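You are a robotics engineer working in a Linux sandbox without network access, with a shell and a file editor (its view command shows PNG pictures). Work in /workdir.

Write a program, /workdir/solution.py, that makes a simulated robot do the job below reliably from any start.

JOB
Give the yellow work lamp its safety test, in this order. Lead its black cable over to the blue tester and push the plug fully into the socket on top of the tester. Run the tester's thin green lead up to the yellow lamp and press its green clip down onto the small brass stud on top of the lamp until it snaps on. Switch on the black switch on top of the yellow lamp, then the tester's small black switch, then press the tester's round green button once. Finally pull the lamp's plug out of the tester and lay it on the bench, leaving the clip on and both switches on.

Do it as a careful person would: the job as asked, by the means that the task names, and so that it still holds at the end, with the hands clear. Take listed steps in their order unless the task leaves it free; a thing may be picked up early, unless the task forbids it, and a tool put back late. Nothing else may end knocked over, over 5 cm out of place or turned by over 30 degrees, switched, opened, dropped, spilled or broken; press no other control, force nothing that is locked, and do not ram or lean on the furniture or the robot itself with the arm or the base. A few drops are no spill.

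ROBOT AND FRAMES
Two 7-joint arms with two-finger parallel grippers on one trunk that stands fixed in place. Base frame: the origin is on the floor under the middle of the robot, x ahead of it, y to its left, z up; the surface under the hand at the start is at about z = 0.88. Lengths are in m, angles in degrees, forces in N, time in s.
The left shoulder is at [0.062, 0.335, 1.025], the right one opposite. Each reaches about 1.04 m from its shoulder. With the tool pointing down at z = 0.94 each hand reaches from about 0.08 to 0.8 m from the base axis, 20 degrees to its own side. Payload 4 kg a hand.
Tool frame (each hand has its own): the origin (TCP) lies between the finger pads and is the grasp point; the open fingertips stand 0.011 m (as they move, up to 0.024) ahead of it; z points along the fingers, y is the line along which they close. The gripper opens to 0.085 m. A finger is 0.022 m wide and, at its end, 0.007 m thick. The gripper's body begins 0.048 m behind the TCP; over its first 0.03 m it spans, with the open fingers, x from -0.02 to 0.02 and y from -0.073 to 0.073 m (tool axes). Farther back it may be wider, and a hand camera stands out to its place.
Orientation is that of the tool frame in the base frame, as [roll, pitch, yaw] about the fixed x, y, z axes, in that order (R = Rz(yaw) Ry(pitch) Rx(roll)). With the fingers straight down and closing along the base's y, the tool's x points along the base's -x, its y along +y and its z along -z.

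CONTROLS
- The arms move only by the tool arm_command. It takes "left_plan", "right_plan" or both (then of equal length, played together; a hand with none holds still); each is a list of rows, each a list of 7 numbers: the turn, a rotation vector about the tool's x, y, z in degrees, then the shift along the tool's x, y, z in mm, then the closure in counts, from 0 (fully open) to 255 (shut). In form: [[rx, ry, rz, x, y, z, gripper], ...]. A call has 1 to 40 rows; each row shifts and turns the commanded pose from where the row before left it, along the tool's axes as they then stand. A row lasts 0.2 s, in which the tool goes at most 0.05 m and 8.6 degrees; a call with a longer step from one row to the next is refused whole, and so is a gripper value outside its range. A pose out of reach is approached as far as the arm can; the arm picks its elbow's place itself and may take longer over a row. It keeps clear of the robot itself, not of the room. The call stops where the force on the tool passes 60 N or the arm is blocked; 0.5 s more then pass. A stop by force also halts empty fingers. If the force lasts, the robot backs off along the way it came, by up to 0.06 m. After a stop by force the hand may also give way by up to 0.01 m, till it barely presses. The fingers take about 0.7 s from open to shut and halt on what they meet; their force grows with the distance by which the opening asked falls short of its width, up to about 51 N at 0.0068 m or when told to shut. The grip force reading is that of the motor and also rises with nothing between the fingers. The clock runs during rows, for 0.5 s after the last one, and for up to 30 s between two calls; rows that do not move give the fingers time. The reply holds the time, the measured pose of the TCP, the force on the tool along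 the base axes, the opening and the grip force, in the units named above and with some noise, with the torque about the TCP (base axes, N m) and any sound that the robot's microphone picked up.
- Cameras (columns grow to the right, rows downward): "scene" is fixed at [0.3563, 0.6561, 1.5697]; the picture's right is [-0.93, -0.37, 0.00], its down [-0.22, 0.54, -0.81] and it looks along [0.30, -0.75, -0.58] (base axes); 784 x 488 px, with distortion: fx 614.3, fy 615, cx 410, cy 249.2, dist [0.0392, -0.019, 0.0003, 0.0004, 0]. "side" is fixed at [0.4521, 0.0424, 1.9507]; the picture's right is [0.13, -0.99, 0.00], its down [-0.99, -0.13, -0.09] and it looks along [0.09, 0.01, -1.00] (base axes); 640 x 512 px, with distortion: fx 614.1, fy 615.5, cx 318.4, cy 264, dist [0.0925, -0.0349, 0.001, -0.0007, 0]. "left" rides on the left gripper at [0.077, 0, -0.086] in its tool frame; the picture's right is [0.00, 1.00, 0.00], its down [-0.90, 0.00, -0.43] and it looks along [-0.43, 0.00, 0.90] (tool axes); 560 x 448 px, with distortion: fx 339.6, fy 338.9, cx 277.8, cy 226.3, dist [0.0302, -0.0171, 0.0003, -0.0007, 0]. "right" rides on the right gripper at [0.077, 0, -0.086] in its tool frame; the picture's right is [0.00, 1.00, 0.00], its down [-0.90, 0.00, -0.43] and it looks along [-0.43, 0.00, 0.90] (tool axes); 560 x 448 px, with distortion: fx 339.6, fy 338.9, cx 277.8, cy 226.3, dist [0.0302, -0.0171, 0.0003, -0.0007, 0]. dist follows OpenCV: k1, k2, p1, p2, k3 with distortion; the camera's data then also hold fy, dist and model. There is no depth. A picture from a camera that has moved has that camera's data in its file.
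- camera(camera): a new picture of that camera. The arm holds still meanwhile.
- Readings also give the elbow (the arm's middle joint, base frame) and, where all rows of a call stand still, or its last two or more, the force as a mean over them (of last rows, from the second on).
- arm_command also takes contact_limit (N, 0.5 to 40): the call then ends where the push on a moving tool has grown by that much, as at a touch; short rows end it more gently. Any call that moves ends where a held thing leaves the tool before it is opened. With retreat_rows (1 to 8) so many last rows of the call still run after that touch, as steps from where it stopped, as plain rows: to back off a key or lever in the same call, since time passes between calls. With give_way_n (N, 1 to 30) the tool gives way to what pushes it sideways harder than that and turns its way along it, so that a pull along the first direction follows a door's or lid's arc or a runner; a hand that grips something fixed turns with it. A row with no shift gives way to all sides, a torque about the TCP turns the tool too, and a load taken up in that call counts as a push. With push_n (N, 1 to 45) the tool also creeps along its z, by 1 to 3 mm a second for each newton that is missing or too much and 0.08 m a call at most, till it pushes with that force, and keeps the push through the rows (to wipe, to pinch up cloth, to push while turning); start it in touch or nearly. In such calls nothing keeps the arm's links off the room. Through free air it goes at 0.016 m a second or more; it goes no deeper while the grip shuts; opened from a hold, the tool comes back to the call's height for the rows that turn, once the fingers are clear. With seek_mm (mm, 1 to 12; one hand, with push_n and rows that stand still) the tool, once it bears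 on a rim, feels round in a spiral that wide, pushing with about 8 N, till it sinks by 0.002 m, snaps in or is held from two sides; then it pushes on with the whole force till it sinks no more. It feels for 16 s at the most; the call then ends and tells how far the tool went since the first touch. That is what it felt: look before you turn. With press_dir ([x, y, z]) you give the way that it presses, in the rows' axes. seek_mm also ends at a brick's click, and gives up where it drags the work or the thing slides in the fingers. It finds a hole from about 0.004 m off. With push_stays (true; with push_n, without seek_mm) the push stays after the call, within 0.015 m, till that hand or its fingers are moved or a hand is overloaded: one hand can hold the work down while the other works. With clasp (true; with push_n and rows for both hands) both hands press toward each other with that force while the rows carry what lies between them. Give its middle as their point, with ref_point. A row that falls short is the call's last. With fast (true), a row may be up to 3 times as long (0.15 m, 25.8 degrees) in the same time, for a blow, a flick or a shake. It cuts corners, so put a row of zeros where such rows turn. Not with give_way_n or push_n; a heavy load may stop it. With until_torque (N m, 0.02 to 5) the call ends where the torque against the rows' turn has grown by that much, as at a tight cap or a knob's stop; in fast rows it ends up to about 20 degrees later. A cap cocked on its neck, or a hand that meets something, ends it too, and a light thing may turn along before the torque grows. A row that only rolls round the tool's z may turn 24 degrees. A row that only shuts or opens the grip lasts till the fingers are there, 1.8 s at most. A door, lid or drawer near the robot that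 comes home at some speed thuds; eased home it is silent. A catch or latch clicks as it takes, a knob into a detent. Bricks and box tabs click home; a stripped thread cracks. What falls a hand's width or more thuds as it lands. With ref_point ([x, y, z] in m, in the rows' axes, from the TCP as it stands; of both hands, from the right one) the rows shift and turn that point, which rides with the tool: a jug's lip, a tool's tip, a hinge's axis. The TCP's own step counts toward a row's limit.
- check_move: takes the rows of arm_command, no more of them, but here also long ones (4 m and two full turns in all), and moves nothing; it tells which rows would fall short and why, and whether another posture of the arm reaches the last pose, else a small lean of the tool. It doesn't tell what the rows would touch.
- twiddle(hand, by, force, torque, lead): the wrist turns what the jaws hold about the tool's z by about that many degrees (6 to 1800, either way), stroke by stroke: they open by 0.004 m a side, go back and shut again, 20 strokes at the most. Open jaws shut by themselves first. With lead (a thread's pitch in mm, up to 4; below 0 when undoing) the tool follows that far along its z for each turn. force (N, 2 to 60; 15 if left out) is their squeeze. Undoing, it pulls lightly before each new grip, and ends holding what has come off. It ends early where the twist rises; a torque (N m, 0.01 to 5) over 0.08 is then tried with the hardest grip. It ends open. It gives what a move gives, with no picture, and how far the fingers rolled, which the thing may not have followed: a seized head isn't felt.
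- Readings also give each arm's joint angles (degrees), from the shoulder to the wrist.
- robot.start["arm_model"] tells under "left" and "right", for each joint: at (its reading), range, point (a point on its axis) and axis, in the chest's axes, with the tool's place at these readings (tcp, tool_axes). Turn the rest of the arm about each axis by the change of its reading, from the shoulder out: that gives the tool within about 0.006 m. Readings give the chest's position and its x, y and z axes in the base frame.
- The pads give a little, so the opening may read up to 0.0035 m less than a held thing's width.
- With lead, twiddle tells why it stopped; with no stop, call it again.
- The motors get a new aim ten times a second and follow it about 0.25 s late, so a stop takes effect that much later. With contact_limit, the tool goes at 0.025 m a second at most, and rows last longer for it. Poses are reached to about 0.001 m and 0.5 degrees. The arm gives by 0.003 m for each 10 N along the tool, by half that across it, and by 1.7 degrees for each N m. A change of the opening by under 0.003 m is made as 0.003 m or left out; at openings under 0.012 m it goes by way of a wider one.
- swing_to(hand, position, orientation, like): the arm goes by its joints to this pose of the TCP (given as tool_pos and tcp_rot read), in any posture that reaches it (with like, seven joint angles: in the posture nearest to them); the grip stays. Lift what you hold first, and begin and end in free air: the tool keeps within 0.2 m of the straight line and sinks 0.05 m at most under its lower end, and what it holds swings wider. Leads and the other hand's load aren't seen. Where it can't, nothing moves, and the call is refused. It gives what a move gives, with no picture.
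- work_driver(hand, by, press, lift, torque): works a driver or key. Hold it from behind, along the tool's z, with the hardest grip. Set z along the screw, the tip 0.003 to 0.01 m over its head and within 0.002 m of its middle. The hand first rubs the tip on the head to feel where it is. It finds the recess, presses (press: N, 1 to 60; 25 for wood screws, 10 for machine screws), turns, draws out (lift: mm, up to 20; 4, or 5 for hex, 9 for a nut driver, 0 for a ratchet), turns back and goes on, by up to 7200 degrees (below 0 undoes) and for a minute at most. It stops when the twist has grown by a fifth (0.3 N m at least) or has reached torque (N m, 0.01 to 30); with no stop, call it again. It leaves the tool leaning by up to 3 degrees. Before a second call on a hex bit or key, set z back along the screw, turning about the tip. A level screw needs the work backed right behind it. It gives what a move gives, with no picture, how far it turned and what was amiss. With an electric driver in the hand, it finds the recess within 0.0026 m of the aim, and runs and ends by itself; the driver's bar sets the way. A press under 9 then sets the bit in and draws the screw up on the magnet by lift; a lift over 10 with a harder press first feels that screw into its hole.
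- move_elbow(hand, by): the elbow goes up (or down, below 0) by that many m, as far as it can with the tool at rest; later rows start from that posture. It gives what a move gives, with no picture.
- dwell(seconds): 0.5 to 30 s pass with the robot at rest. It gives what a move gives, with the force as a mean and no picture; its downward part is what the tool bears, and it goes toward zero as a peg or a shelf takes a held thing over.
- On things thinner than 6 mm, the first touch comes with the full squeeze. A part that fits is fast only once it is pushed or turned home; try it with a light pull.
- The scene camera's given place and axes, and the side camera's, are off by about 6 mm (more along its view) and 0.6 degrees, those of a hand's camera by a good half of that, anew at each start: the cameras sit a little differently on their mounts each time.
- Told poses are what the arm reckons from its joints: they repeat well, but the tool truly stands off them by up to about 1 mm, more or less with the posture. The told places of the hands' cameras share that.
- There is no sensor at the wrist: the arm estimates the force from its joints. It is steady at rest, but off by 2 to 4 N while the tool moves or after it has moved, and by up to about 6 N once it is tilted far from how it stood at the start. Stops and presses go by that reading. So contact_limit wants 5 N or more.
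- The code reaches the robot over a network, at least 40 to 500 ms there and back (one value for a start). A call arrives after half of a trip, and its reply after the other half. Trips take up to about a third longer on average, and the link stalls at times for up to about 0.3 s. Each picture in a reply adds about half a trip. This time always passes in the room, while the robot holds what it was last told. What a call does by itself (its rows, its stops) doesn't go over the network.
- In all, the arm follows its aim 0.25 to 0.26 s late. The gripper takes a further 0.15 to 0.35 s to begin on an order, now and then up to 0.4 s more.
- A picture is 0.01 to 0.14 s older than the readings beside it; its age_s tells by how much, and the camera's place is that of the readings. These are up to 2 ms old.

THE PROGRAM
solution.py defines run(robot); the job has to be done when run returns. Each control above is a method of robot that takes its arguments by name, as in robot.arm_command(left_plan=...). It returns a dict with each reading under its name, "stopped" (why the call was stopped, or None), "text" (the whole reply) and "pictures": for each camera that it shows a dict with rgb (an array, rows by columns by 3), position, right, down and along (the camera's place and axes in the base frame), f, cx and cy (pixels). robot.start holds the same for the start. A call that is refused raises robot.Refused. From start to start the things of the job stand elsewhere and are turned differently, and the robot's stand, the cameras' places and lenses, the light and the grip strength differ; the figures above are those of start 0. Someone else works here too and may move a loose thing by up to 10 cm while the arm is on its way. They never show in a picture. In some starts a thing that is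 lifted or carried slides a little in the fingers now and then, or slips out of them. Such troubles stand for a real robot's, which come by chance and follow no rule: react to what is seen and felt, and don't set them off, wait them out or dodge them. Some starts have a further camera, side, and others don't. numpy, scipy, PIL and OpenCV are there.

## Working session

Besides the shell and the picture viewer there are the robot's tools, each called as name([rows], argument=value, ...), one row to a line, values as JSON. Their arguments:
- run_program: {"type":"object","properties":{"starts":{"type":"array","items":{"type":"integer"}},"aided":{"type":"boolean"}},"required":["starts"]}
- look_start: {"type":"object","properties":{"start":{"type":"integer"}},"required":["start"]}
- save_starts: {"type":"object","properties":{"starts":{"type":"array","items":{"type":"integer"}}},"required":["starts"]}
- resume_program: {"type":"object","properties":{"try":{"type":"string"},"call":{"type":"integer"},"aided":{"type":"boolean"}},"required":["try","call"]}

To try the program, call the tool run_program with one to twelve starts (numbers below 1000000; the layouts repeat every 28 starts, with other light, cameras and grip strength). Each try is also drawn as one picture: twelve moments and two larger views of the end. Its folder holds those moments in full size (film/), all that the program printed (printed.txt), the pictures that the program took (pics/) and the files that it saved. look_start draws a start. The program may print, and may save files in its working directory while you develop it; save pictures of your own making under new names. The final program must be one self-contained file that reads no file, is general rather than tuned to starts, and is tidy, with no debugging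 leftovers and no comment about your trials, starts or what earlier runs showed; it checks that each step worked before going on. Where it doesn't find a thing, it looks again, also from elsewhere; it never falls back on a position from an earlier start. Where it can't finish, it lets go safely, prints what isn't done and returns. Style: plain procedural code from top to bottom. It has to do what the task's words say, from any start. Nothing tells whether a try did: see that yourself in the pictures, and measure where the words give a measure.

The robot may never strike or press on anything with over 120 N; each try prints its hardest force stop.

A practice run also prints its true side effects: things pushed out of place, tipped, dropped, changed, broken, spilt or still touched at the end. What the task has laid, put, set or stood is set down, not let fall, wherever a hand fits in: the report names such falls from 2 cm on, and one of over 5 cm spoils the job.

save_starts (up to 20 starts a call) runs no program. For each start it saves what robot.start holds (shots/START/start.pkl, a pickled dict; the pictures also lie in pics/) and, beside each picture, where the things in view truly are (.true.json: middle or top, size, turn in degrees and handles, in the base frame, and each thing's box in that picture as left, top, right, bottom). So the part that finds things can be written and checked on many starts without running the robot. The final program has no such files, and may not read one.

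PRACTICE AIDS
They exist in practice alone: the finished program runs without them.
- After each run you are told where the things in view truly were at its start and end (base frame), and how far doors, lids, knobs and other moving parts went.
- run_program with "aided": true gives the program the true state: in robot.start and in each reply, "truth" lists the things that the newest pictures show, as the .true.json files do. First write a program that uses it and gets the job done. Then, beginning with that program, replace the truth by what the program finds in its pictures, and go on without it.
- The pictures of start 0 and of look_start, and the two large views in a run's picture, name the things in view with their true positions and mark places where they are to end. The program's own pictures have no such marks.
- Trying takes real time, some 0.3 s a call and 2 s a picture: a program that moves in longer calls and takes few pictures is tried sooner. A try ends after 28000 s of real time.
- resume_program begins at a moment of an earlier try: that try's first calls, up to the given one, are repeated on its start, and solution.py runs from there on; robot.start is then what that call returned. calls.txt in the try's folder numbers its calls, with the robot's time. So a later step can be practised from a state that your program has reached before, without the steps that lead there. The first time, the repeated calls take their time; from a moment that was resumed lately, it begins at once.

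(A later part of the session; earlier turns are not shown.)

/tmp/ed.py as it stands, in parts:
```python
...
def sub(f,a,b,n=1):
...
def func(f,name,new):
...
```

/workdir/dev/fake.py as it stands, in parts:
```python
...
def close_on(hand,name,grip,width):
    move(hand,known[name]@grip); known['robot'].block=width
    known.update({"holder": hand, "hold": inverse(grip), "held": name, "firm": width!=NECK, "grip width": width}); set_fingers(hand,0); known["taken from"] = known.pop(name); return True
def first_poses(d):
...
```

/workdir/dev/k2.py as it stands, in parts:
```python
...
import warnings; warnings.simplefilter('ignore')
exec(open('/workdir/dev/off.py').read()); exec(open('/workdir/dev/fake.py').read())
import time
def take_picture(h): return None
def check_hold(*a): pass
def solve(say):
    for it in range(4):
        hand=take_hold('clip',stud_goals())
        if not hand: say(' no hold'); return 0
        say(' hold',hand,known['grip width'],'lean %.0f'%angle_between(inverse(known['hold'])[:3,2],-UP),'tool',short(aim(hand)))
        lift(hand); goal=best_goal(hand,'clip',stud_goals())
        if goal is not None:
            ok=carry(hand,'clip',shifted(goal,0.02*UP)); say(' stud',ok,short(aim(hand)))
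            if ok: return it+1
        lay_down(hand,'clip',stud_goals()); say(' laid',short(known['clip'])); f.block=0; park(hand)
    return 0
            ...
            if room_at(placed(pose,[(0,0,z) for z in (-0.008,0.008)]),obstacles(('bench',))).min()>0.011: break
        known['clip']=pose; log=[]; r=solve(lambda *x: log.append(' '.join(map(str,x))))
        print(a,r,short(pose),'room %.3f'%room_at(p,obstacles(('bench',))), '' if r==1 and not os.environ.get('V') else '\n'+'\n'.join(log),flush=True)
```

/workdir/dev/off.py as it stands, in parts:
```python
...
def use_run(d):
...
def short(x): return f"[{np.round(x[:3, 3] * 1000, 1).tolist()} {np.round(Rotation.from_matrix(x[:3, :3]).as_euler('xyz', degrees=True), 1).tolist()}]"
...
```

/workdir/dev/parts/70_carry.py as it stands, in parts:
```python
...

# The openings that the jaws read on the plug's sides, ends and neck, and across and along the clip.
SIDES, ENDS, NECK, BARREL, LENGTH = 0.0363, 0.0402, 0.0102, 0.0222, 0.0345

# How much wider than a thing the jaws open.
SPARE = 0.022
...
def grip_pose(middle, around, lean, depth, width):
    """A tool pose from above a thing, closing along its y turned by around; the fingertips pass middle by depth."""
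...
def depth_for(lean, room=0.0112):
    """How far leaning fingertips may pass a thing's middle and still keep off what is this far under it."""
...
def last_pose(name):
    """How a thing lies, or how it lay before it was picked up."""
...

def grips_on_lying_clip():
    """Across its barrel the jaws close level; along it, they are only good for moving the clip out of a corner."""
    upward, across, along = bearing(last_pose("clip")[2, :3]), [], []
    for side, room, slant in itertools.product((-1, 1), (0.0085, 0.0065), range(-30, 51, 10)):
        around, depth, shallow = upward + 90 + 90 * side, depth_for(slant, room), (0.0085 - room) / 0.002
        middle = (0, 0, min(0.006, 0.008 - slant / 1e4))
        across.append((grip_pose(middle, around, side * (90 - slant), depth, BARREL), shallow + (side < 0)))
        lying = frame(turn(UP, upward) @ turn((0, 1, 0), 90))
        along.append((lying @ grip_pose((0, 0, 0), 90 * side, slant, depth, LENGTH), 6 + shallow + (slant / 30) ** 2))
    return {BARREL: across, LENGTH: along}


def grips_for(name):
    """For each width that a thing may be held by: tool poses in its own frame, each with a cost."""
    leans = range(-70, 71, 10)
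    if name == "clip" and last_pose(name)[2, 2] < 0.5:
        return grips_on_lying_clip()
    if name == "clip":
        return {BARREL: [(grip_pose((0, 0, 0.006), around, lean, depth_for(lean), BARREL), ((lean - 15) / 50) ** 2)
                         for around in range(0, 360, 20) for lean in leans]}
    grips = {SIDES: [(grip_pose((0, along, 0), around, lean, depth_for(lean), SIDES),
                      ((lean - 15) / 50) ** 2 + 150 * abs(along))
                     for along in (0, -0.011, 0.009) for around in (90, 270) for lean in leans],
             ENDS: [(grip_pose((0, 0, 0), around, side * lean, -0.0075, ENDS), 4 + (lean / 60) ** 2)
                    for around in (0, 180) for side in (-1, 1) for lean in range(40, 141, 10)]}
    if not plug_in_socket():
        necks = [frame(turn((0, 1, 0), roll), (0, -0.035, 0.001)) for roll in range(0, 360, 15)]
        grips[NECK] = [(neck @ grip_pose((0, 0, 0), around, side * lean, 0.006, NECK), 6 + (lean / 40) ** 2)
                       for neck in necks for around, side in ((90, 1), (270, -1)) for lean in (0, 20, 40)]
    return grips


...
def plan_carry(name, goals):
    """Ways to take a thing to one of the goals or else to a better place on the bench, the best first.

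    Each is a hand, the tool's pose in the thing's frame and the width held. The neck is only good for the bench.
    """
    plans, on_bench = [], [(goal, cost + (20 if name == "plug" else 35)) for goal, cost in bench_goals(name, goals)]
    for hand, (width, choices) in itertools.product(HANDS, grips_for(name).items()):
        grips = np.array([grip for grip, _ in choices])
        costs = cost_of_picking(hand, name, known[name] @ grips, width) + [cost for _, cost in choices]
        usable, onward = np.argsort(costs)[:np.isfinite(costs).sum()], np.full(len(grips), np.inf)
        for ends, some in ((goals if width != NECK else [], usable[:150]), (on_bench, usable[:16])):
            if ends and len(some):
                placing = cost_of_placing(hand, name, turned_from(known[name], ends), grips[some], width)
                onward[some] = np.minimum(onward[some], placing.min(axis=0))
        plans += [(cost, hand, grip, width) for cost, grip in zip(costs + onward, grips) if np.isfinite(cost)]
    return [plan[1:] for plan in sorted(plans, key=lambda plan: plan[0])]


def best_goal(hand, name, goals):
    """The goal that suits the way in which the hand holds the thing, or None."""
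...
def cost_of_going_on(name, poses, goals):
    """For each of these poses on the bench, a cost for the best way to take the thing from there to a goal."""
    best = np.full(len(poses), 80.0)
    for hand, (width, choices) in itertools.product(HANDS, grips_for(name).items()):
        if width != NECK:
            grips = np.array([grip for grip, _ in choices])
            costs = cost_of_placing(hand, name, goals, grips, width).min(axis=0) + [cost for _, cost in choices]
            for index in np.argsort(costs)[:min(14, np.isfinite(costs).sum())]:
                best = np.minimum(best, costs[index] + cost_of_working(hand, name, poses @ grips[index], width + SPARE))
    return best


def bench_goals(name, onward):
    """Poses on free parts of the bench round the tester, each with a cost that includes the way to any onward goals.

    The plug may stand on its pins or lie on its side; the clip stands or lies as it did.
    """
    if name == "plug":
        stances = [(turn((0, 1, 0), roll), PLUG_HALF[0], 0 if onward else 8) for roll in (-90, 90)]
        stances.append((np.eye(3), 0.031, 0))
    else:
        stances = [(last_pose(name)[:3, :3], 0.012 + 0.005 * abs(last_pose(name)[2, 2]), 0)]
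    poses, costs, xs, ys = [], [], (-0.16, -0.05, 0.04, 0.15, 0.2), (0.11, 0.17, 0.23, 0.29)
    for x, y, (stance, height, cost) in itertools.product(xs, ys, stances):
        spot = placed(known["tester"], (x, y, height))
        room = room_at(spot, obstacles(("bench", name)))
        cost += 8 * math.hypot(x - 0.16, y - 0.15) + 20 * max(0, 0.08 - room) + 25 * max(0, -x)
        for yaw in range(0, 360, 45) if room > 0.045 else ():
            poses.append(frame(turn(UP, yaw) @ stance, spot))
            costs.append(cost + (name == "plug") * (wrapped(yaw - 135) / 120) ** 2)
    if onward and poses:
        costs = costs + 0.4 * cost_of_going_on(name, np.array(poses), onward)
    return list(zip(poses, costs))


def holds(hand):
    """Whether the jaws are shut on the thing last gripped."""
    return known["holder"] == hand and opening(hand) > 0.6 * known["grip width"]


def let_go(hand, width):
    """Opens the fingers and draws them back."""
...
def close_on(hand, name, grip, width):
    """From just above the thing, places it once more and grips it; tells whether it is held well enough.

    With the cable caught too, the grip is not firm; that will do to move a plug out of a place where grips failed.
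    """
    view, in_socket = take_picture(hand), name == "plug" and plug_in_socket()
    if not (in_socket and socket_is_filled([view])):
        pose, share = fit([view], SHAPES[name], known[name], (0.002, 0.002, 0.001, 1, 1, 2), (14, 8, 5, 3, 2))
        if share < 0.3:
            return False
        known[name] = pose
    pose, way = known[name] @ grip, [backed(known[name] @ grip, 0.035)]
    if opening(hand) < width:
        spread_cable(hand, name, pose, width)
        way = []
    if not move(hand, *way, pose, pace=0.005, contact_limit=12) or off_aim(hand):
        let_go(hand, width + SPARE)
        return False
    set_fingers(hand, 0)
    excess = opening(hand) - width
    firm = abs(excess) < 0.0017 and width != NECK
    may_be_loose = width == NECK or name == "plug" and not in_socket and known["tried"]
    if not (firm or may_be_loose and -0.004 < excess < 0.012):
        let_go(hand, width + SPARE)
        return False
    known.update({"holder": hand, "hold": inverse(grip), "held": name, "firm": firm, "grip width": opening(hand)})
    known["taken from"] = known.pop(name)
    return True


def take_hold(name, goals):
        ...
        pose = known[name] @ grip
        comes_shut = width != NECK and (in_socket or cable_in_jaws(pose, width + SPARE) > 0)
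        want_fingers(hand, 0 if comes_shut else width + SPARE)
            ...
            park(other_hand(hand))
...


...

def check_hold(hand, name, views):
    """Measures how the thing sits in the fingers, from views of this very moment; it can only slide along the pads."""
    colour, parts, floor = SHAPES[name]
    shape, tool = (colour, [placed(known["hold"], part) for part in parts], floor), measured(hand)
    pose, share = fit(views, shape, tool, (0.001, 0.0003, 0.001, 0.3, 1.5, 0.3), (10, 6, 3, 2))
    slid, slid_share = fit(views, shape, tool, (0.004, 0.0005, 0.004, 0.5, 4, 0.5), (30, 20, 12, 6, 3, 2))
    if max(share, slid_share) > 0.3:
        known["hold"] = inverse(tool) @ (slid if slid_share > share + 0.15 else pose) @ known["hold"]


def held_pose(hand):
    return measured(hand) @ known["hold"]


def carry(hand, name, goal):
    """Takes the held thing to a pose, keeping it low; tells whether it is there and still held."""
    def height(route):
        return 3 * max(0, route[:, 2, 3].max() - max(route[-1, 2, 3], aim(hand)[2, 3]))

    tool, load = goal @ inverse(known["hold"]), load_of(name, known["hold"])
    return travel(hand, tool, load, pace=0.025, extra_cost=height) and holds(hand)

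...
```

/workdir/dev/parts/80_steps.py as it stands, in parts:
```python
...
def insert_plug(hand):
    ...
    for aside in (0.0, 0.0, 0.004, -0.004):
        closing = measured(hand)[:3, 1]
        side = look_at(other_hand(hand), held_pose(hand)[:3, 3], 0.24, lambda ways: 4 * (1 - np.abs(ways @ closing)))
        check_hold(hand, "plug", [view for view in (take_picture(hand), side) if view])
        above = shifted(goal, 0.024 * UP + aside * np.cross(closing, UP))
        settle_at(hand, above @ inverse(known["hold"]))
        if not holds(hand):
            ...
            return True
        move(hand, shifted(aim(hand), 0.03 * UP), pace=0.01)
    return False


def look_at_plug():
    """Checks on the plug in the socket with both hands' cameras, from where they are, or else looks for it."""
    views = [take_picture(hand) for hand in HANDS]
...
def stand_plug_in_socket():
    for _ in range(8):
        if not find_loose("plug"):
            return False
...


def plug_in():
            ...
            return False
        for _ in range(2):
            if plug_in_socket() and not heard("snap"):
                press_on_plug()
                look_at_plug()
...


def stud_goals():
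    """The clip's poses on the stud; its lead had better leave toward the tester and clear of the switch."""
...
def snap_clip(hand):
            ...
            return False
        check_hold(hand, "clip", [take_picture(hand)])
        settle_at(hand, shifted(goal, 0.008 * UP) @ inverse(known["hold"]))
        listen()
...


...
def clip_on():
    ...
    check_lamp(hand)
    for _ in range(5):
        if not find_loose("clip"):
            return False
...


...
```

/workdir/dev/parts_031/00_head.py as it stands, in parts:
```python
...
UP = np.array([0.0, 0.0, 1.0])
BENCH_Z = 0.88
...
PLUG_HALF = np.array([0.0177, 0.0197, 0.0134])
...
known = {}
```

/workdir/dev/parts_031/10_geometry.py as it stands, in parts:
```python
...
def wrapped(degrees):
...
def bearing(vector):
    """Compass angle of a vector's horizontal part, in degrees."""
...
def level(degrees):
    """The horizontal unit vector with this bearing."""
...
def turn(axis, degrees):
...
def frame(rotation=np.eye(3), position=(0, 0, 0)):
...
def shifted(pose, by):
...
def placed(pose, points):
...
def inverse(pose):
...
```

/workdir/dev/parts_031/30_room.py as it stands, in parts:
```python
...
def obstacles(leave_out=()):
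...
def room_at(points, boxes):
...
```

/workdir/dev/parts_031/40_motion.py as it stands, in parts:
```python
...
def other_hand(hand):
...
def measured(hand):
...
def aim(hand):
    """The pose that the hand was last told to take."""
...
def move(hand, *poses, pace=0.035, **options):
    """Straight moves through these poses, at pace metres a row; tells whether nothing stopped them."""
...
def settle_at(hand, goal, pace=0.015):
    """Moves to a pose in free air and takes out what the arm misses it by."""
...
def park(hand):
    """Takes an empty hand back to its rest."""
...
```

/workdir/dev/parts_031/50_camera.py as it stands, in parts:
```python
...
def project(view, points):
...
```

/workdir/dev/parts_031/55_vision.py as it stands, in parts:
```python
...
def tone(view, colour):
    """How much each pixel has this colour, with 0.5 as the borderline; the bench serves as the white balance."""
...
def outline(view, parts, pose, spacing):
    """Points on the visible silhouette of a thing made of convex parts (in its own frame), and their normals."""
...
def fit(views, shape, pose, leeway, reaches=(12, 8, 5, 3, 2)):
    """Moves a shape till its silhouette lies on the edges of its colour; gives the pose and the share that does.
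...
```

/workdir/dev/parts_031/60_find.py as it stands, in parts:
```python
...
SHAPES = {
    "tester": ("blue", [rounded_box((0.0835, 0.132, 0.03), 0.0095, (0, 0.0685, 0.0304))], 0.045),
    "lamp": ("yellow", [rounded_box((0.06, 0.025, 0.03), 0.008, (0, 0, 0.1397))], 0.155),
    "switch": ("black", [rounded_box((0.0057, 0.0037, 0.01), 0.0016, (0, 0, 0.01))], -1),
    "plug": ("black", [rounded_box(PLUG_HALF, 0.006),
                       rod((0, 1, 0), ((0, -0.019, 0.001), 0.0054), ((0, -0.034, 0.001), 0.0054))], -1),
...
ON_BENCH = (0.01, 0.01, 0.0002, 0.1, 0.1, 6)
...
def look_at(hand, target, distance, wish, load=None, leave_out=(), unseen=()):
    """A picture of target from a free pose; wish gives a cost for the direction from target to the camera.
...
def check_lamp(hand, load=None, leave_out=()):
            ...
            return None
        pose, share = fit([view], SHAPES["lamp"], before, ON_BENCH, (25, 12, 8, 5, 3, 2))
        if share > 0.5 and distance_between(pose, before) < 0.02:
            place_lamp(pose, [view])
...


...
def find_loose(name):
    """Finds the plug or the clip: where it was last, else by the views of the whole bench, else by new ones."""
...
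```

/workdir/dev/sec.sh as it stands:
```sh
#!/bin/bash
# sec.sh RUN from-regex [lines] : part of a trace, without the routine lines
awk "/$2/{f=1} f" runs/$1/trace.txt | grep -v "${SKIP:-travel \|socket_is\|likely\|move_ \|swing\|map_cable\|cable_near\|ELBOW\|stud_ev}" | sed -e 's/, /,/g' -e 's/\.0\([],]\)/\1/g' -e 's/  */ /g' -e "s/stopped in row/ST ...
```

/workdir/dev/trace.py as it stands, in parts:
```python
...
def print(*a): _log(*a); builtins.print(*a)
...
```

View /tmp/a.png

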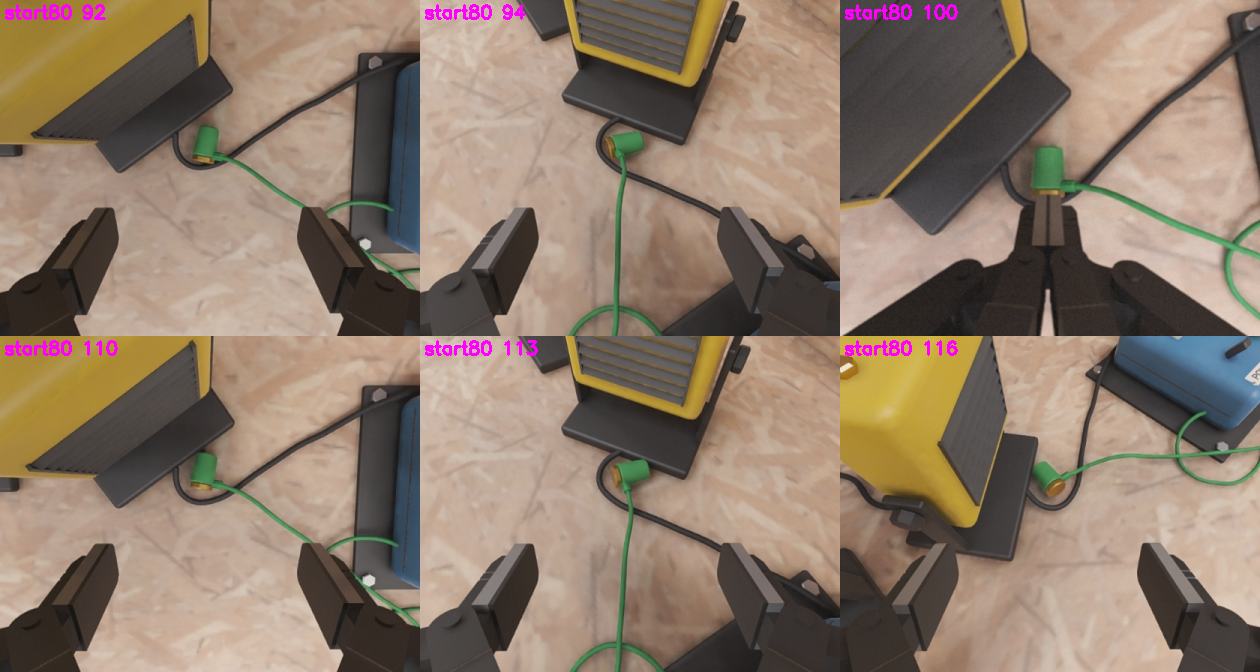

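```bash
cd /workdir; W=200 dev/sec.sh 032_start78 "still_set" 24; for s in 77 78 85; do echo == $s; W=190 dev/sec.sh 032_start$s "push_plug_home" 34 | grep -E "push_n|contact_limit|press_on|pic left"; done
```

```text
 566.8 still_set
 570.3 #276 arm_c R 7 [532.3,-12.7,1073.6] [-179.8,-20.2,-29.8] F [1.1,-0.4,0.2] w 0.0853 
 570.3 #277 pic right plug [0.734,-0.028,0.897] y-69.0 t45 lamp [0.844,0.195,0.967] y-7.0 t0
 574.4 #278 arm_c R 14 [419.8,-359.9,1268.9] [-179.9,-34.8,0] F [2,1.4,1.1] w 0.0853 
 576.7 check_lamp left
 580.5 #280 arm_c L 13 [747.9,195.1,1183] [-180,-39.9,0.1] F [-1.3,-0.7,-0.6] w 0.0224 
 580.5 #281 pic left plug [0.734,-0.028,0.897] y-69.0 t45 lamp [0.844,0.195,0.967] y-7.0 t0 clip [0.884,0.19,1.071] y-10.0 t0
 580.5 fit (v281) [[842.9,195.3,879.9] [0,0,-6.3]] -> ([[829.7,196,880] [0,0,-7]],0.632)
 580.5 check_lamp -> v281 cpu 0.6
 580.5 fit (v281) [[869.4,191.2,1071] [0,-0,-10.6]] (12,8,5..5) -> ([[879.6,189.6,1076.9] [0.5,-0.4,-7.2]],0.767)
 580.5 clip_is_on v281 -> False
 580.5 still_set -> False cpu 1.8
Not done: see that the clip and both switches are still on
 584.2 #282 arm_c L 13 [420.2,359.7,1269.4] [179.9,-35.2,0.1] F [-1.4,0.2,0.5] w 0.0224 
== 77
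 89.4 #35 arm_c R 15 {'contact_limit': 8} [549.6,-177.5,1026.9] [-179.9,43.2,90.4] F [0.1,2.8,-0.7] w 0.0403 ['STOP 7 (right hand): the force on the tool changed']
 92.8 #36 arm_c R 7 {'push_n': 15,'seek_mm': 6} [550.8,-174.7,1014] [178.9,44.5,89] F [-0.4,2.2,-0.7] w 0.0403 ['the right tool went since the first touch: [0.0007,0.0032,','STOP 7 (right ha
 94.9 #37 arm_c R 7 {'push_n': 25} [550.2,-174.3,1012.8] [178,45,88.4] F [-5,1.8,25] w 0.0403 
 97.1 #38 arm_c R 7 {'push_n': 45} [549.7,-173.7,1011.6] [177.2,45.5,87.8] F [-6.8,1.8,44.4] w 0.0403 
 101.0 #40 arm_c R 5 {'push_n': 2} [550.1,-174.4,1011.7] [178.5,44.7,88.9] F [-3.1,1.8,1.2] w 0.0403 
 104.9 #43 pic left plug [0.55,-0.195,0.983] y90.0 t2 lamp [0.416,0.317,0.967] y-7.0 t0 clip [0.47,0.12,0.897] y-90.0 t0
 104.9 press_on_plug
 123.0 #50 arm_c R 12 {'contact_limit': 10} [551.6,-192.6,1029.2] [-179.8,0.5,14.8] F [-0.5,0.7,1.4] w 0.0 ['STOP 7 (right hand): the force on the tool changed']
 125.1 #51 arm_c R 7 {'push_n': 25} [551.3,-192.5,1028.9] [-180,0,14.8] F [-3.8,-0.7,25.6] w 0.0 
 127.3 #52 arm_c R 7 {'push_n': 45} [551.4,-193.7,1024.4] [-180,-0.4,14.7] F [-9,-3.8,45.9] w 0.0 ['heard: snap']
 129.0 #53 arm_c R 5 {'push_n': 2} [551.7,-193.3,1024.6] [-179.9,0.4,14.7] F [-0.8,-0.5,3.4] w 0.0 
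 130.7 press_on_plug -> None cpu 0.8
 130.7 #55 pic left plug [0.55,-0.195,0.979] y90.0 t0 lamp [0.416,0.317,0.967] y-7.0 t0
 136.7 #59 pic left plug [0.55,-0.195,0.979] y90.0 t0 lamp [0.416,0.317,0.967] y-7.0 t0 clip [0.47,0.12,0.897] y-90.0 t0
== 78
 81.3 #36 arm_c R 15 {'contact_limit': 8} [592.7,-194.7,1017.2] [-179.5,32.4,179.9] F [-1.7,0.4,-0.4] w 0.036 ['STOP 8 (right hand): the force on the tool changed']
 85.1 #37 arm_c R 7 {'push_n': 15,'seek_mm': 6} [592.1,-195.1,1007.7] [179.7,33.2,180] F [0.8,0.1,1.5] w 0.036 ['the right tool went since the first touch: [-0.0013,-0.0009','STOP 7 (right h
 87.1 #38 arm_c R 7 {'push_n': 25} [591.9,-195.1,1007.6] [179.9,33.8,179.9] F [-4.8,-2.8,24.1] w 0.036 
 89.0 #39 arm_c R 7 {'push_n': 45} [592.4,-195.4,1001.2] [179.9,34.6,179.7] F [-9.6,-4.5,42.7] w 0.036 
 92.6 #41 arm_c R 5 {'push_n': 2} [593.2,-195.3,1001.4] [-180,33.4,179.8] F [0,1.5,3.3] w 0.036 
 95.7 #44 pic left plug [0.6,-0.195,0.981] y-90.0 t0 lamp [0.846,0.197,0.967] y-6.0 t0 clip [0.52,0.12,0.897] y-90.0 t0
 95.7 press_on_plug
 111.7 #51 arm_c R 12 {'contact_limit': 10} [599.7,-195.7,1027.9] [-179.7,0.1,15.5] F [2.3,-0.2,1.8] w 0.0 ['STOP 7 (right hand): the force on the tool changed']
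 113.6 #52 arm_c R 7 {'push_n': 25} [599.6,-195.6,1025.6] [-179.8,-0.5,15.5] F [-1.3,-0.9,23.7] w 0.0 ['heard: snap']
 115.2 #53 arm_c R 5 {'push_n': 2} [599.9,-195.6,1025.7] [-179.8,0.1,15.5] F [2.6,0.4,1.9] w 0.0 
 116.8 press_on_plug -> None cpu 1.2
 116.8 #55 pic left plug [0.6,-0.195,0.979] y-90.0 t0 lamp [0.846,0.197,0.967] y-6.0 t0
 124.1 #59 pic left plug [0.6,-0.195,0.979] y-90.0 t0 lamp [0.846,0.197,0.967] y-6.0 t0
== 85
 79.5 #38 arm_c L 15 {'contact_limit': 8} [649.7,-172.3,1018.6] [-178.9,-48.7,-90.7] F [2,-1.3,2.4] w 0.04 ['STOP 12 (left hand): the force on the tool changed']
 81.5 #39 arm_c L 7 {'push_n': 25} [649.5,-171.7,1010.8] [-178.6,-49.5,-91] F [-0.8,2.6,21.4] w 0.04 
 84.0 #40 arm_c L 7 {'push_n': 45} [649.6,-171,1007.4] [-178.2,-50.8,-91.4] F [-1.1,0.1,2.7] w 0.04 ['STOP 7 (left hand): the arm was blocked; the comma']
 85.6 #41 arm_c L 5 {'push_n': 2} [649.7,-171,1007.5] [-178.3,-50.8,-91.3] F [-2.6,0,0.9] w 0.04 
 88.6 #44 pic left plug [0.65,-0.195,0.981] y90.0 t2 lamp [0.545,0.397,0.967] y105.0 t0 clip [0.57,0.12,0.897] y-90.0 t0
 88.6 press_on_plug
 100.3 #49 arm_c R 12 {'contact_limit': 10} [650.3,-193.6,1027.8] [180,0.1,0] F [0.4,1.5,2.2] w 0.0 ['STOP 8 (right hand): the force on the tool changed']
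 102.3 #50 arm_c R 7 {'push_n': 25} [649.8,-193.2,1027.8] [-180,-0.7,-0.1] F [-1.2,0.4,24.6] w 0.0 
 104.3 #51 arm_c R 7 {'push_n': 45} [649.7,-194.2,1024.7] [-179.8,-1.1,-0.2] F [-0.9,-2.2,44.9] w 0.0 ['heard: snap']
 105.8 #52 arm_c R 5 {'push_n': 2} [650.3,-193.4,1024.9] [-179.9,0.1,-0.2] F [0.2,0.4,3.6] w 0.0 
 107.4 press_on_plug -> None cpu 1.1
 107.4 #54 pic left plug [0.65,-0.195,0.979] y90.0 t0 lamp [0.545,0.397,0.967] y105.0 t0
 115.4 #59 pic left plug [0.65,-0.195,0.979] y90.0 t0 lamp [0.545,0.397,0.967] y105.0 t0 clip [0.57,0.12,0.897] y-90.0 t0
 118.8 #61 pic left plug [0.65,-0.195,0.979] y90.0 t0 lamp [0.545,0.397,0.967] y105.0 t0 clip [0.57,0.12,0.897] y-90.0 t0
```

```bash
cd /workdir; cat > /tmp/t1.py <<'EOF'
import warnings; warnings.simplefilter('ignore')
exec(open('/workdir/dev/off.py').read())
V=use_run('/workdir/runs/032_start78'); v=V[281] if isinstance(V,dict) else [x for x in V if x['id']==281][0]
b=frame(turn(UP,-6.3),(0.8429,0.1953,0.88)); P=[]
for r in ((25,12,8,5,3,2),(8,5,3,2)):
    p,s=fit([v],SHAPES['lamp'],b,ON_BENCH,r); print(short(p),s); P.append(p)
im=v['rgb'].copy()
for p,col in zip(P,((255,0,0),(0,0,255))):
    pts,_=outline(v,SHAPES['lamp'][1],p,3.0); pts=pts[pts[:,2]>0.155]
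    for q in project(v,placed(p,pts)): cv2.circle(im,tuple(q.astype(int)),1,col,-1)
cv2.imwrite('/tmp/a.png',np.hstack([im,np.repeat((np.clip(tone(v,'yellow'),0,1)*255).astype(np.uint8)[...,None],3,2)])[...,::-1])
EOF
python3 /tmp/t1.py
```

```text
Traceback (most recent call last):
  File "/tmp/t1.py", line 6, in <module>
    p,s=fit([v],SHAPES['lamp'],b,ON_BENCH,r); print(short(p),s); P.append(p)
        ~~~^^^^^^^^^^^^^^^^^^^^^^^^^^^^^^^^^
  File "<string>", line 851, in fit
  File "<string>", line 816, in outline
  File "<string>", line 704, in in_picture
KeyError: 'rgb'
```

View /tmp/a.png

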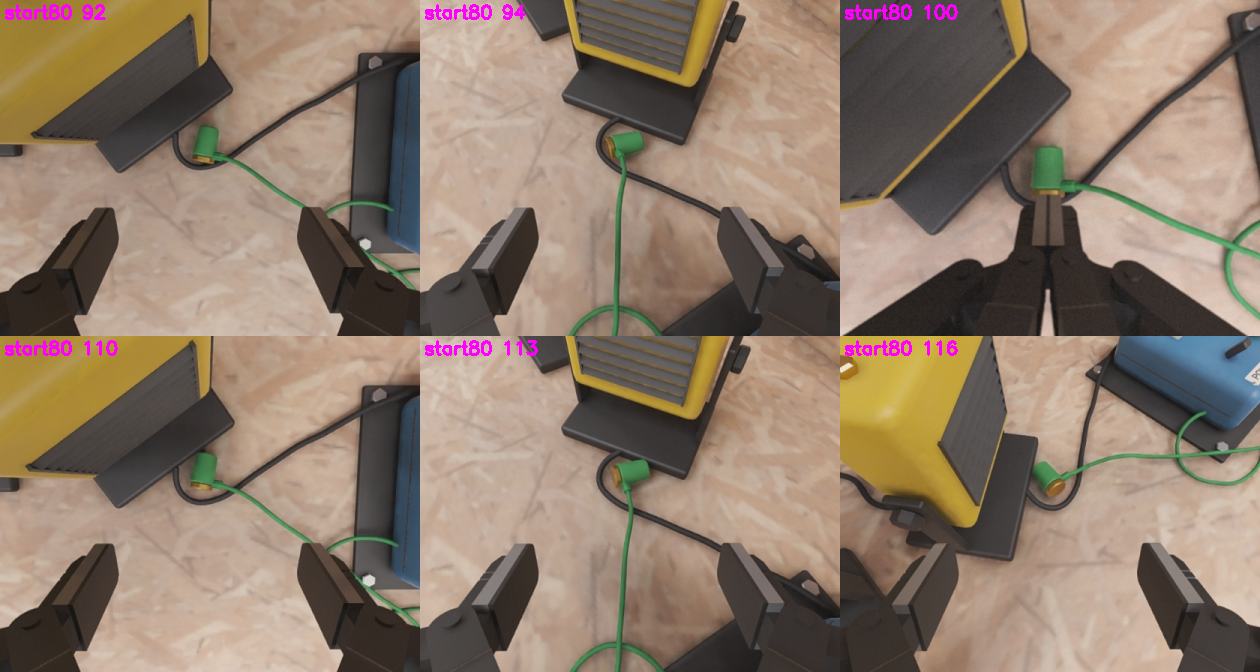

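```bash
cd /workdir; cat dev/rv.py; sed -i "s/^b=frame/rgb(v)\nb=frame/" /tmp/t1.py; python3 /tmp/t1.py
```

```text
"""python3 dev/rv.py RUN out.png id id ...   (ids = #numbers of the trace)"""
import sys,glob,cv2,os,pickle
sys.path.insert(0,'/workdir/dev')
from mont import mont
def rundir(r):
    return r if os.path.isdir(str(r)) else glob.glob(f'/workdir/runs/{int(r):03d}_*')[0]
def load_run(r):
    d=rundir(r); D=pickle.load(open(f'{d}/views.pkl','rb'))
    fs=[f for f in sorted(glob.glob(f'{d}/pics/*.png')) if not os.path.basename(f).startswith('000')]
    fs=fs[len(fs)-len(D['views']):]
    V={}
    for v,f in zip(D['views'],fs):
        assert v['camera'] in f,(v['id'],f)
        v['file']=f; V[v['id']]=v
    return V,D['known']
def rgb(v):
    if 'rgb' not in v: v['rgb']=cv2.imread(v['file'])[...,::-1].copy()
    return v
if __name__=='__main__':
    V,_=load_run(sys.argv[1]); ids=[int(a) for a in sys.argv[3:]] or list(V)
    cols=2 if len(ids)<=4 else 3 if len(ids)<=9 else 4
    mont([rgb(V[i])['rgb'] for i in ids],cols,sys.argv[2],[f"{i} {V[i]['camera']}" for i in ids])
[[829.7, 196.0, 880.0] [0.0, -0.0, -7.0]] 0.639037958481261
[[843.0, 194.4, 880.0] [0.0, 0.0, -6.9]] 0.6872830360499552
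```

View /tmp/a.png

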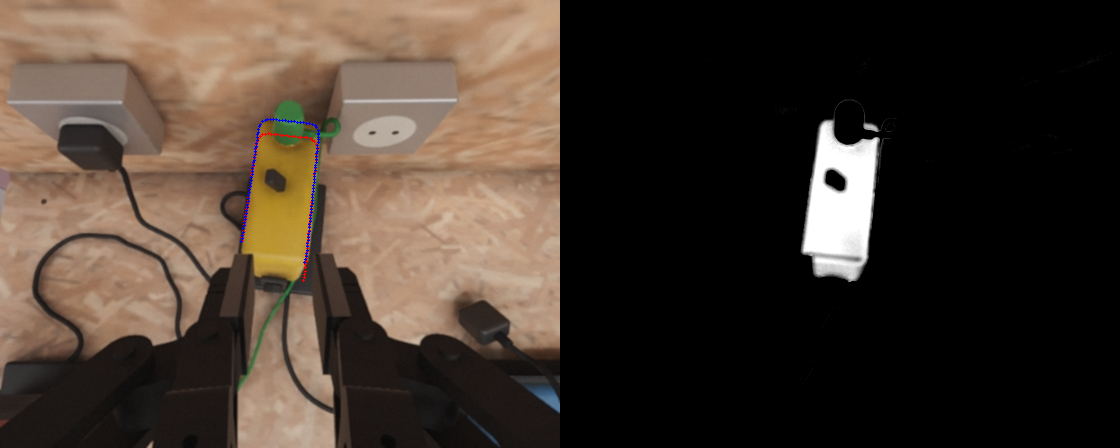

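```bash
cd /workdir; cat > /tmp/e3.py <<'EOF'
exec(open('/workdir/dev/ed.py').read())
sub('60_find', '''        pose, share = fit([view], SHAPES["lamp"], before, ON_BENCH, (25, 12, 8, 5, 3, 2))
''', '''        near, far = (fit([view], SHAPES["lamp"], before, ON_BENCH, wide + (8, 5, 3, 2)) for wide in ((), (25, 12)))
        pose, share = far if far[1] > near[1] + 0.04 else near
''')
sub('70_carry', '''# The openings that the jaws read on the plug's sides, ends and neck, and across and along the clip.
SIDES, ENDS, NECK, BARREL, LENGTH = 0.0363, 0.0402, 0.0102, 0.0222, 0.0345
''', '''# The openings that the jaws read on the plug's sides, ends and neck, across and along the clip, and on its lead.
SIDES, ENDS, NECK, BARREL, LENGTH, LEAD = 0.0363, 0.0402, 0.0102, 0.0222, 0.0345, 0.003

# Grips that are only good for moving a thing to a better place on the bench.
MAKESHIFT = (NECK, LENGTH, LEAD)
''')
func('70_carry', 'grips_on_lying_clip', '''def grips_on_lying_clip():
    """Grips that close level, across the clip and along it; beside the black cable they are shallow, to miss it."""
    clip, across, along = last_pose("clip"), [], []
    beside_cable = (np.linalg.norm(known["cable"] - clip[:3, 3], axis=1) < 0.025).any()
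    upward, rooms = bearing(clip[2, :3]), (0.0035,) if beside_cable else (0.0085, 0.0065)
    lying = frame(turn(UP, upward) @ turn((0, 1, 0), 90))
    for side, room, slant in itertools.product((-1, 1), rooms, range(-30, 51, 10)):
        around, depth, shallow = upward + 90 + 90 * side, depth_for(slant, room), (0.0085 - room) / 0.002
        middle = (0, 0, min(0.006, 0.008 - slant / 1e4))
        across.append((grip_pose(middle, around, side * (90 - slant), depth, BARREL), shallow + (side < 0)))
        along.append((lying @ grip_pose((0, 0, 0), 90 * side, slant, depth, LENGTH), 6 + shallow + (slant / 30) ** 2))
    return {BARREL: across, LENGTH: along}


def grips_on_lead():
    """Grips on the clip's lead where it comes down to what the clip rests on."""
    clip, grips = last_pose("clip"), []
    away, start = bearing(-clip[:3, 1]), placed(clip, (0, 0, -0.0103))
    start[2] = clip[2, 3] - resting_height(clip)
    for reach, back, lean in itertools.product((0.04, 0.055), (0, 180), range(-30, 31, 10)):
        pose = grip_pose(start + reach * level(away), away + back, lean, depth_for(lean, -0.0005), LEAD)
        grips.append((inverse(clip) @ pose, 200 * reach + (lean / 20) ** 2))
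    return grips


def resting_height(clip):
    """How high the middle of the clip is over what it stands or lies on."""
    return 0.017 if clip[2, 2] > 0.5 else 0.011
''')
sub('70_carry', '''        return grips_on_lying_clip()
''', '''        return {**grips_on_lying_clip(), LEAD: grips_on_lead()}
''')
sub('70_carry', '''                         for around in range(0, 360, 20) for lean in leans]}
''', '''                         for around in range(0, 360, 20) for lean in leans], LEAD: grips_on_lead()}
''')
sub('70_carry', '''in the thing's frame and the width held. The neck is only good for the bench.''', '''in the thing's frame and the width held.''')
sub('70_carry', '''((goals if width != NECK else [], usable[:150])''', '''(([] if width in MAKESHIFT else goals, usable[:150])''')
sub('70_carry', '''        if width != NECK:
            grips = np.array''', '''        if width not in MAKESHIFT:
            grips = np.array''')
func('70_carry', 'bench_goals', '''def bench_goals(name, onward):
    """Poses on free parts of the bench round the tester, each with a cost that includes the way to any onward goals.

    The plug stands on its pins or lies on its side, best between tester and wall. The clip stands or lies as it did,
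    on the robot's side, where its lead does not cross the black cable.
    """
    if name == "plug":
        stances = [(turn((0, 1, 0), roll), PLUG_HALF[0], 0 if onward else 8) for roll in (-90, 90)]
        stances.append((np.eye(3), 0.031, 0))
        spots = [(x, y, 8 * math.hypot(x - 0.16, y - 0.15) + 25 * max(0, -x))
                 for x in (-0.16, -0.05, 0.04, 0.15, 0.2) for y in (0.11, 0.17, 0.23, 0.29)]
    else:
        stances = [(last_pose(name)[:3, :3], resting_height(last_pose(name)), 0)]
        spots = [(x, y, 15 * math.hypot(x + 0.13, y - 0.3))
                 for x in (-0.17, -0.13, -0.08) for y in (0.1, 0.18, 0.27, 0.32, 0.38)]
    poses, costs = [], []
    for (x, y, spot_cost), (stance, height, cost) in itertools.product(spots, stances):
        spot = placed(known["tester"], (x, y, height))
        room = room_at(spot, obstacles(("bench", name)))
        cost += spot_cost + 20 * max(0, 0.08 - room)
        for yaw in range(0, 360, 45) if room > 0.045 else ():
            poses.append(frame(turn(UP, yaw) @ stance, spot))
            costs.append(cost + (name == "plug") * (wrapped(yaw - 135) / 120) ** 2)
    if onward and poses:
        costs = costs + 0.4 * cost_of_going_on(name, np.array(poses), onward)
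    return list(zip(poses, costs))
''')
sub('70_carry', '''        known[name] = pose
    pose, way =''', '''        sunk = BENCH_Z + resting_height(pose) - pose[2, 3] if name == "clip" else 0.0
        known[name] = shifted(pose, max(sunk, 0.0) * UP)
    pose, way =''')
sub('70_carry', '''    firm = abs(excess) < 0.0017 and width != NECK
    may_be_loose = width == NECK or name == "plug" and not in_socket and known["tried"]
    if not (firm or may_be_loose and -0.004 < excess < 0.012):
        let_go(hand, width + SPARE)
        return False
''', '''    may_be_loose = width == NECK or name == "plug" and not in_socket and known["tried"]
    if not (abs(excess) < 0.0017 or may_be_loose and -0.004 < excess < 0.012):
        let_go(hand, width + SPARE)
        return False
    firm = abs(excess) < 0.0017 and width not in MAKESHIFT
''')
sub('70_carry', '''comes_shut = width != NECK and''', '''comes_shut = width not in (NECK, LEAD) and''')
func('70_carry', 'check_hold', '''def check_hold(hand, name, views):
    """Measures how the thing sits in the fingers, from views of this very moment; tells whether it has stayed put.

    It can only slide along the pads.
    """
    colour, parts, floor = SHAPES[name]
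    shape, tool = (colour, [placed(known["hold"], part) for part in parts], floor), measured(hand)
    pose, share = fit(views, shape, tool, (0.001, 0.0003, 0.001, 0.3, 1.5, 0.3), (10, 6, 3, 2))
    slid, slid_share = fit(views, shape, tool, (0.004, 0.0005, 0.004, 0.5, 4, 0.5), (30, 20, 12, 6, 3, 2))
    has_slid = slid_share > share + 0.15
    if max(share, slid_share) > 0.3:
        known["hold"] = inverse(tool) @ (slid if has_slid else pose) @ known["hold"]
    return share > 0.3 and not has_slid


def check_hold_from_aside(hand, name):
    """Measures how the thing sits in the fingers with the help of the other hand's camera."""
    closing = measured(hand)[:3, 1]
    side = look_at(other_hand(hand), held_pose(hand)[:3, 3], 0.24, lambda ways: 4 * (1 - np.abs(ways @ closing)))
    check_hold(hand, name, [view for view in (take_picture(hand), side) if view])
''')
sub('80_steps', '''        closing = measured(hand)[:3, 1]
        side = look_at(other_hand(hand), held_pose(hand)[:3, 3], 0.24, lambda ways: 4 * (1 - np.abs(ways @ closing)))
        check_hold(hand, "plug", [view for view in (take_picture(hand), side) if view])
        above = shifted(goal, 0.024 * UP + aside * np.cross(closing, UP))
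''', '''        check_hold_from_aside(hand, "plug")
        above = shifted(goal, 0.024 * UP + aside * np.cross(measured(hand)[:3, 1], UP))
''')
sub('80_steps', '''    for _ in range(2):
        suits = holds(hand) and best_goal(hand, "clip", stud_goals()) is not None
''', '''    for again in (False, True):
        suits = holds(hand) and known["firm"] and best_goal(hand, "clip", stud_goals()) is not None
''')
sub('80_steps', '''        check_hold(hand, "clip", [take_picture(hand)])
        settle_at(hand, shifted(goal, 0.008 * UP)''', '''        if again or known["taken from"][2, 2] < 0.5 or not check_hold(hand, "clip", [take_picture(hand)]):
            check_hold_from_aside(hand, "clip")
        settle_at(hand, shifted(goal, 0.008 * UP)''')
sub('80_steps', '''        move(hand, shifted(aim(hand), 0.03 * UP), pace=0.01)
    return False


def clip_is_on''', '''        move(hand, shifted(aim(hand), 0.03 * UP), pace=0.01)
        park(other_hand(hand))
    return False


def clip_is_on''')
sub('80_steps', '''    for _ in range(5):
        if not find_loose("clip"):''', '''    for _ in range(8):
        if not find_loose("clip"):''')
EOF
python3 /tmp/e3.py; grep -n "def level" -A3 dev/parts/10_geometry.py; grep -n "def placed" -A4 dev/parts/10_geometry.py
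sed -i 's/"firm": width!=NECK/"firm": width not in MAKESHIFT/' dev/fake.py
sed -i "s/lift(hand); goal=best_goal(hand,'clip',stud_goals())/lift(hand); goal=best_goal(hand,'clip',stud_goals()) if known['firm'] else None/" dev/k2.py
cat >> dev/k2.py <<'EOF'
EOF
python3 - <<'EOF'
import re
s=open('/workdir/dev/k2.py').read()
s=s.replace("        known['clip']=pose; log=[]","        if os.environ.get('P'): p,e=eval(os.environ['P']); pose=frame(Rotation.from_euler('xyz',e,degrees=True).as_matrix(),np.array(p)/1000); p=pose[:3,3]\n        known['clip']=pose; log=[]")
open('/workdir/dev/k2.py','w').write(s)
EOF
V=1 P="[619.3, 181.0, 891.4],[-63.6, 84.7, -76.0]" python3 dev/k2.py 1 032_start80; SEED=2 timeout 500 python3 dev/k2.py 4 032_start82 032_start78 032_start84 031_start73 031_start91 031_start65 031_start74 032_start88
```

```text
19:def level(degrees):
20-    """The horizontal unit vector with this bearing."""
21-    return np.array([math.cos(math.radians(degrees)), math.sin(math.radians(degrees)), 0.0])
22-
53:def placed(pose, points):
54-    return np.asarray(points, float) @ pose[:3, :3].T + pose[:3, 3]
55-
56-
57-def inverse(pose):
032_start80 2 [[619.3, 181.0, 891.4] [-63.6, 84.7, -76.0]] room 0.016 
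 hold left 0.003 lean 88 tool [[600.6, 144.1, 904.9] [180.0, 0.0, -102.5]]
 laid [[471.5, 125.6, 901.7] [-63.6, 84.7, 14.0]]
 hold left 0.0222 lean 40 tool [[475.8, 145.3, 917.5] [180.0, 47.6, 77.7]]
 stud True [[626.9, 274.7, 1111.8] [180.0, -40.0, -25.3]]
032_start82 1 [[458.5, -3.2, 891.3] [-102.1, -82.8, -175.7]] room 0.020 
032_start82 1 [[457.6, 56.8, 891.3] [110.6, 75.5, -97.8]] room 0.054 
032_start82 1 [[400.8, 9.8, 891.3] [107.1, 71.2, 64.6]] room 0.058 
032_start82 1 [[508.8, 60.6, 891.3] [-90.7, -64.1, -53.1]] room 0.052 
032_start78 1 [[568.6, 123.5, 891.3] [108.0, -69.8, -73.8]] room 0.096 
032_start78 1 [[575.7, 128.3, 891.3] [-94.1, 29.1, -56.2]] room 0.101 
032_start78 1 [[580.4, 119.6, 891.3] [100.7, -67.5, -57.6]] room 0.093 
032_start78 1 [[536.7, 108.9, 891.3] [90.3, -71.0, 12.1]] room 0.082 
032_start84 2 [[527.6, 165.2, 891.3] [91.1, -69.1, -156.4]] room 0.032 
 hold right 0.0222 lean 110 tool [[527.7, 165.0, 908.6] [180.0, -19.6, 114.6]]
 laid [[430.3, 127.3, 901.9] [91.1, -69.1, 158.6]]
 hold left 0.0222 lean 50 tool [[436.6, 144.1, 918.3] [180.0, 40.4, 69.6]]
 stud True [[646.9, 240.0, 1108.8] [180.0, -50.0, 70.9]]
032_start84 2 [[571.9, 162.9, 891.3] [-126.9, 81.8, -17.8]] room 0.024 
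 hold left 0.0222 lean 110 tool [[571.5, 164.0, 908.5] [180.0, 15.1, -71.2]]
 laid [[470.3, 127.2, 901.9] [-126.9, 81.8, -17.8]]
 hold left 0.0222 lean 50 tool [[464.1, 145.4, 916.8] [180.0, 44.9, 108.8]]
 stud True [[636.4, 250.9, 1108.8] [180.0, -50.0, 16.6]]
032_start84 1 [[441.3, 156.0, 891.3] [104.7, 70.3, 95.5]] room 0.114 
032_start84 1 [[518.3, 113.4, 891.3] [108.4, -76.0, 8.8]] room 0.079 
031_start73 1 [[528.0, 96.3, 891.3] [106.1, -69.0, -83.7]] room 0.069 
031_start73 1 [[454.3, 130.4, 891.3] [131.4, -87.1, 9.5]] room 0.055 
031_start73 1 [[429.9, 132.4, 891.3] [95.2, -40.6, -29.5]] room 0.072 
031_start73 1 [[458.7, 143.1, 891.3] [108.9, -71.3, 99.4]] room 0.043 
031_start91 0 [[489.7, 120.4, 891.3] [-96.0, 75.4, 32.0]] room 0.050 
 hold right 0.0222 lean 50 tool [[478.5, 134.9, 907.3] [180.0, 41.5, 127.8]]
 stud False [[466.3, 150.6, 953.8] [180.0, 41.5, 127.8]]
 laid [[419.9, 125.2, 902.3] [-96.0, 75.4, 32.0]]
 hold right 0.0222 lean 50 tool [[408.7, 139.7, 918.3] [180.0, 41.5, 127.8]]
 stud False [[396.5, 155.4, 964.7] [180.0, 41.5, 127.8]]
 laid [[419.9, 125.2, 902.3] [-96.0, 75.4, 32.0]]
 hold right 0.0222 lean 50 tool [[408.7, 139.7, 918.3] [-180.0, 41.5, 127.8]]
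 stud False [[396.5, 155.4, 964.7] [-180.0, 41.5, 127.8]]
 laid [[419.9, 125.2, 902.3] [-96.0, 75.4, 32.0]]
 hold right 0.0222 lean 50 tool [[408.7, 139.7, 918.3] [180.0, 41.5, 127.8]]
 stud False [[396.5, 155.4, 964.7] [180.0, 41.5, 127.8]]
 laid [[419.9, 125.2, 902.3] [-96.0, 75.4, 32.0]]
031_start91 1 [[523.0, 132.0, 891.3] [-149.5, -83.8, 93.6]] room 0.091 
031_start91 1 [[499.5, 135.1, 891.3] [-98.5, -55.6, 72.8]] room 0.092 
031_start91 1 [[498.9, 100.5, 891.3] [-90.7, 45.2, -7.2]] room 0.073 
031_start65 2 [[548.8, 254.1, 891.3] [100.3, 65.8, -172.9]] room 0.045 
 hold right 0.0222 lean 120 tool [[548.6, 251.4, 908.8] [180.0, -25.8, 87.7]]
 laid [[519.9, 126.5, 902.0] [100.3, 65.8, 142.1]]
 hold left 0.0222 lean 50 tool [[533.9, 139.4, 917.2] [-180.0, 44.2, 42.7]]
 stud True [[531.6, 338.8, 1108.8] [180.0, -50.0, 46.2]]
031_start65 1 [[478.7, 124.3, 891.3] [-155.7, -84.6, -46.0]] room 0.119 
031_start65 1 [[531.9, 107.3, 891.3] [-132.0, 85.0, -32.1]] room 0.081 
031_start65 1 [[531.4, 258.6, 891.3] [94.4, -70.8, -8.4]] room 0.040 
031_start74 2 [[602.5, 187.6, 891.3] [-101.3, 56.2, 16.7]] room 0.038 
 hold left 0.0222 lean 110 tool [[601.8, 189.0, 908.5] [-180.0, 13.8, -63.9]]
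 laid [[519.4, 124.0, 902.1] [-101.3, 56.2, 106.7]]
 hold left 0.0222 lean 50 tool [[501.8, 115.4, 916.6] [180.0, 46.2, -153.9]]
 stud True [[588.1, 261.6, 1108.8] [180.0, -50.0, 83.3]]
031_start74 1 [[542.8, 108.2, 891.3] [95.7, 71.8, -106.5]] room 0.083 
031_start74 1 [[527.3, 82.1, 891.3] [92.0, 61.2, 151.3]] room 0.060 
031_start74 1 [[531.2, 103.5, 891.3] [-104.5, -74.4, -105.0]] room 0.080 
032_start88 1 [[487.6, 153.5, 891.3] [-99.6, -78.3, 51.9]] room 0.047 
032_start88 1 [[475.5, 186.4, 891.3] [96.9, -75.0, -39.4]] room 0.059 
032_start88 2 [[499.1, 171.5, 891.3] [95.0, 61.1, 145.9]] room 0.034 
 hold right 0.0222 lean 120 tool [[497.1, 168.9, 908.7] [180.0, -27.6, 51.5]]
 laid [[419.7, 173.4, 902.1] [95.0, 61.1, -169.1]]
 hold left 0.0222 lean 40 tool [[417.3, 194.8, 916.2] [-180.0, 52.4, 96.5]]
 stud True [[559.3, 159.8, 1111.8] [180.0, -40.0, 1.2]]
032_start88 1 [[501.9, 233.7, 891.3] [102.0, 62.3, -157.8]] room 0.044 
```

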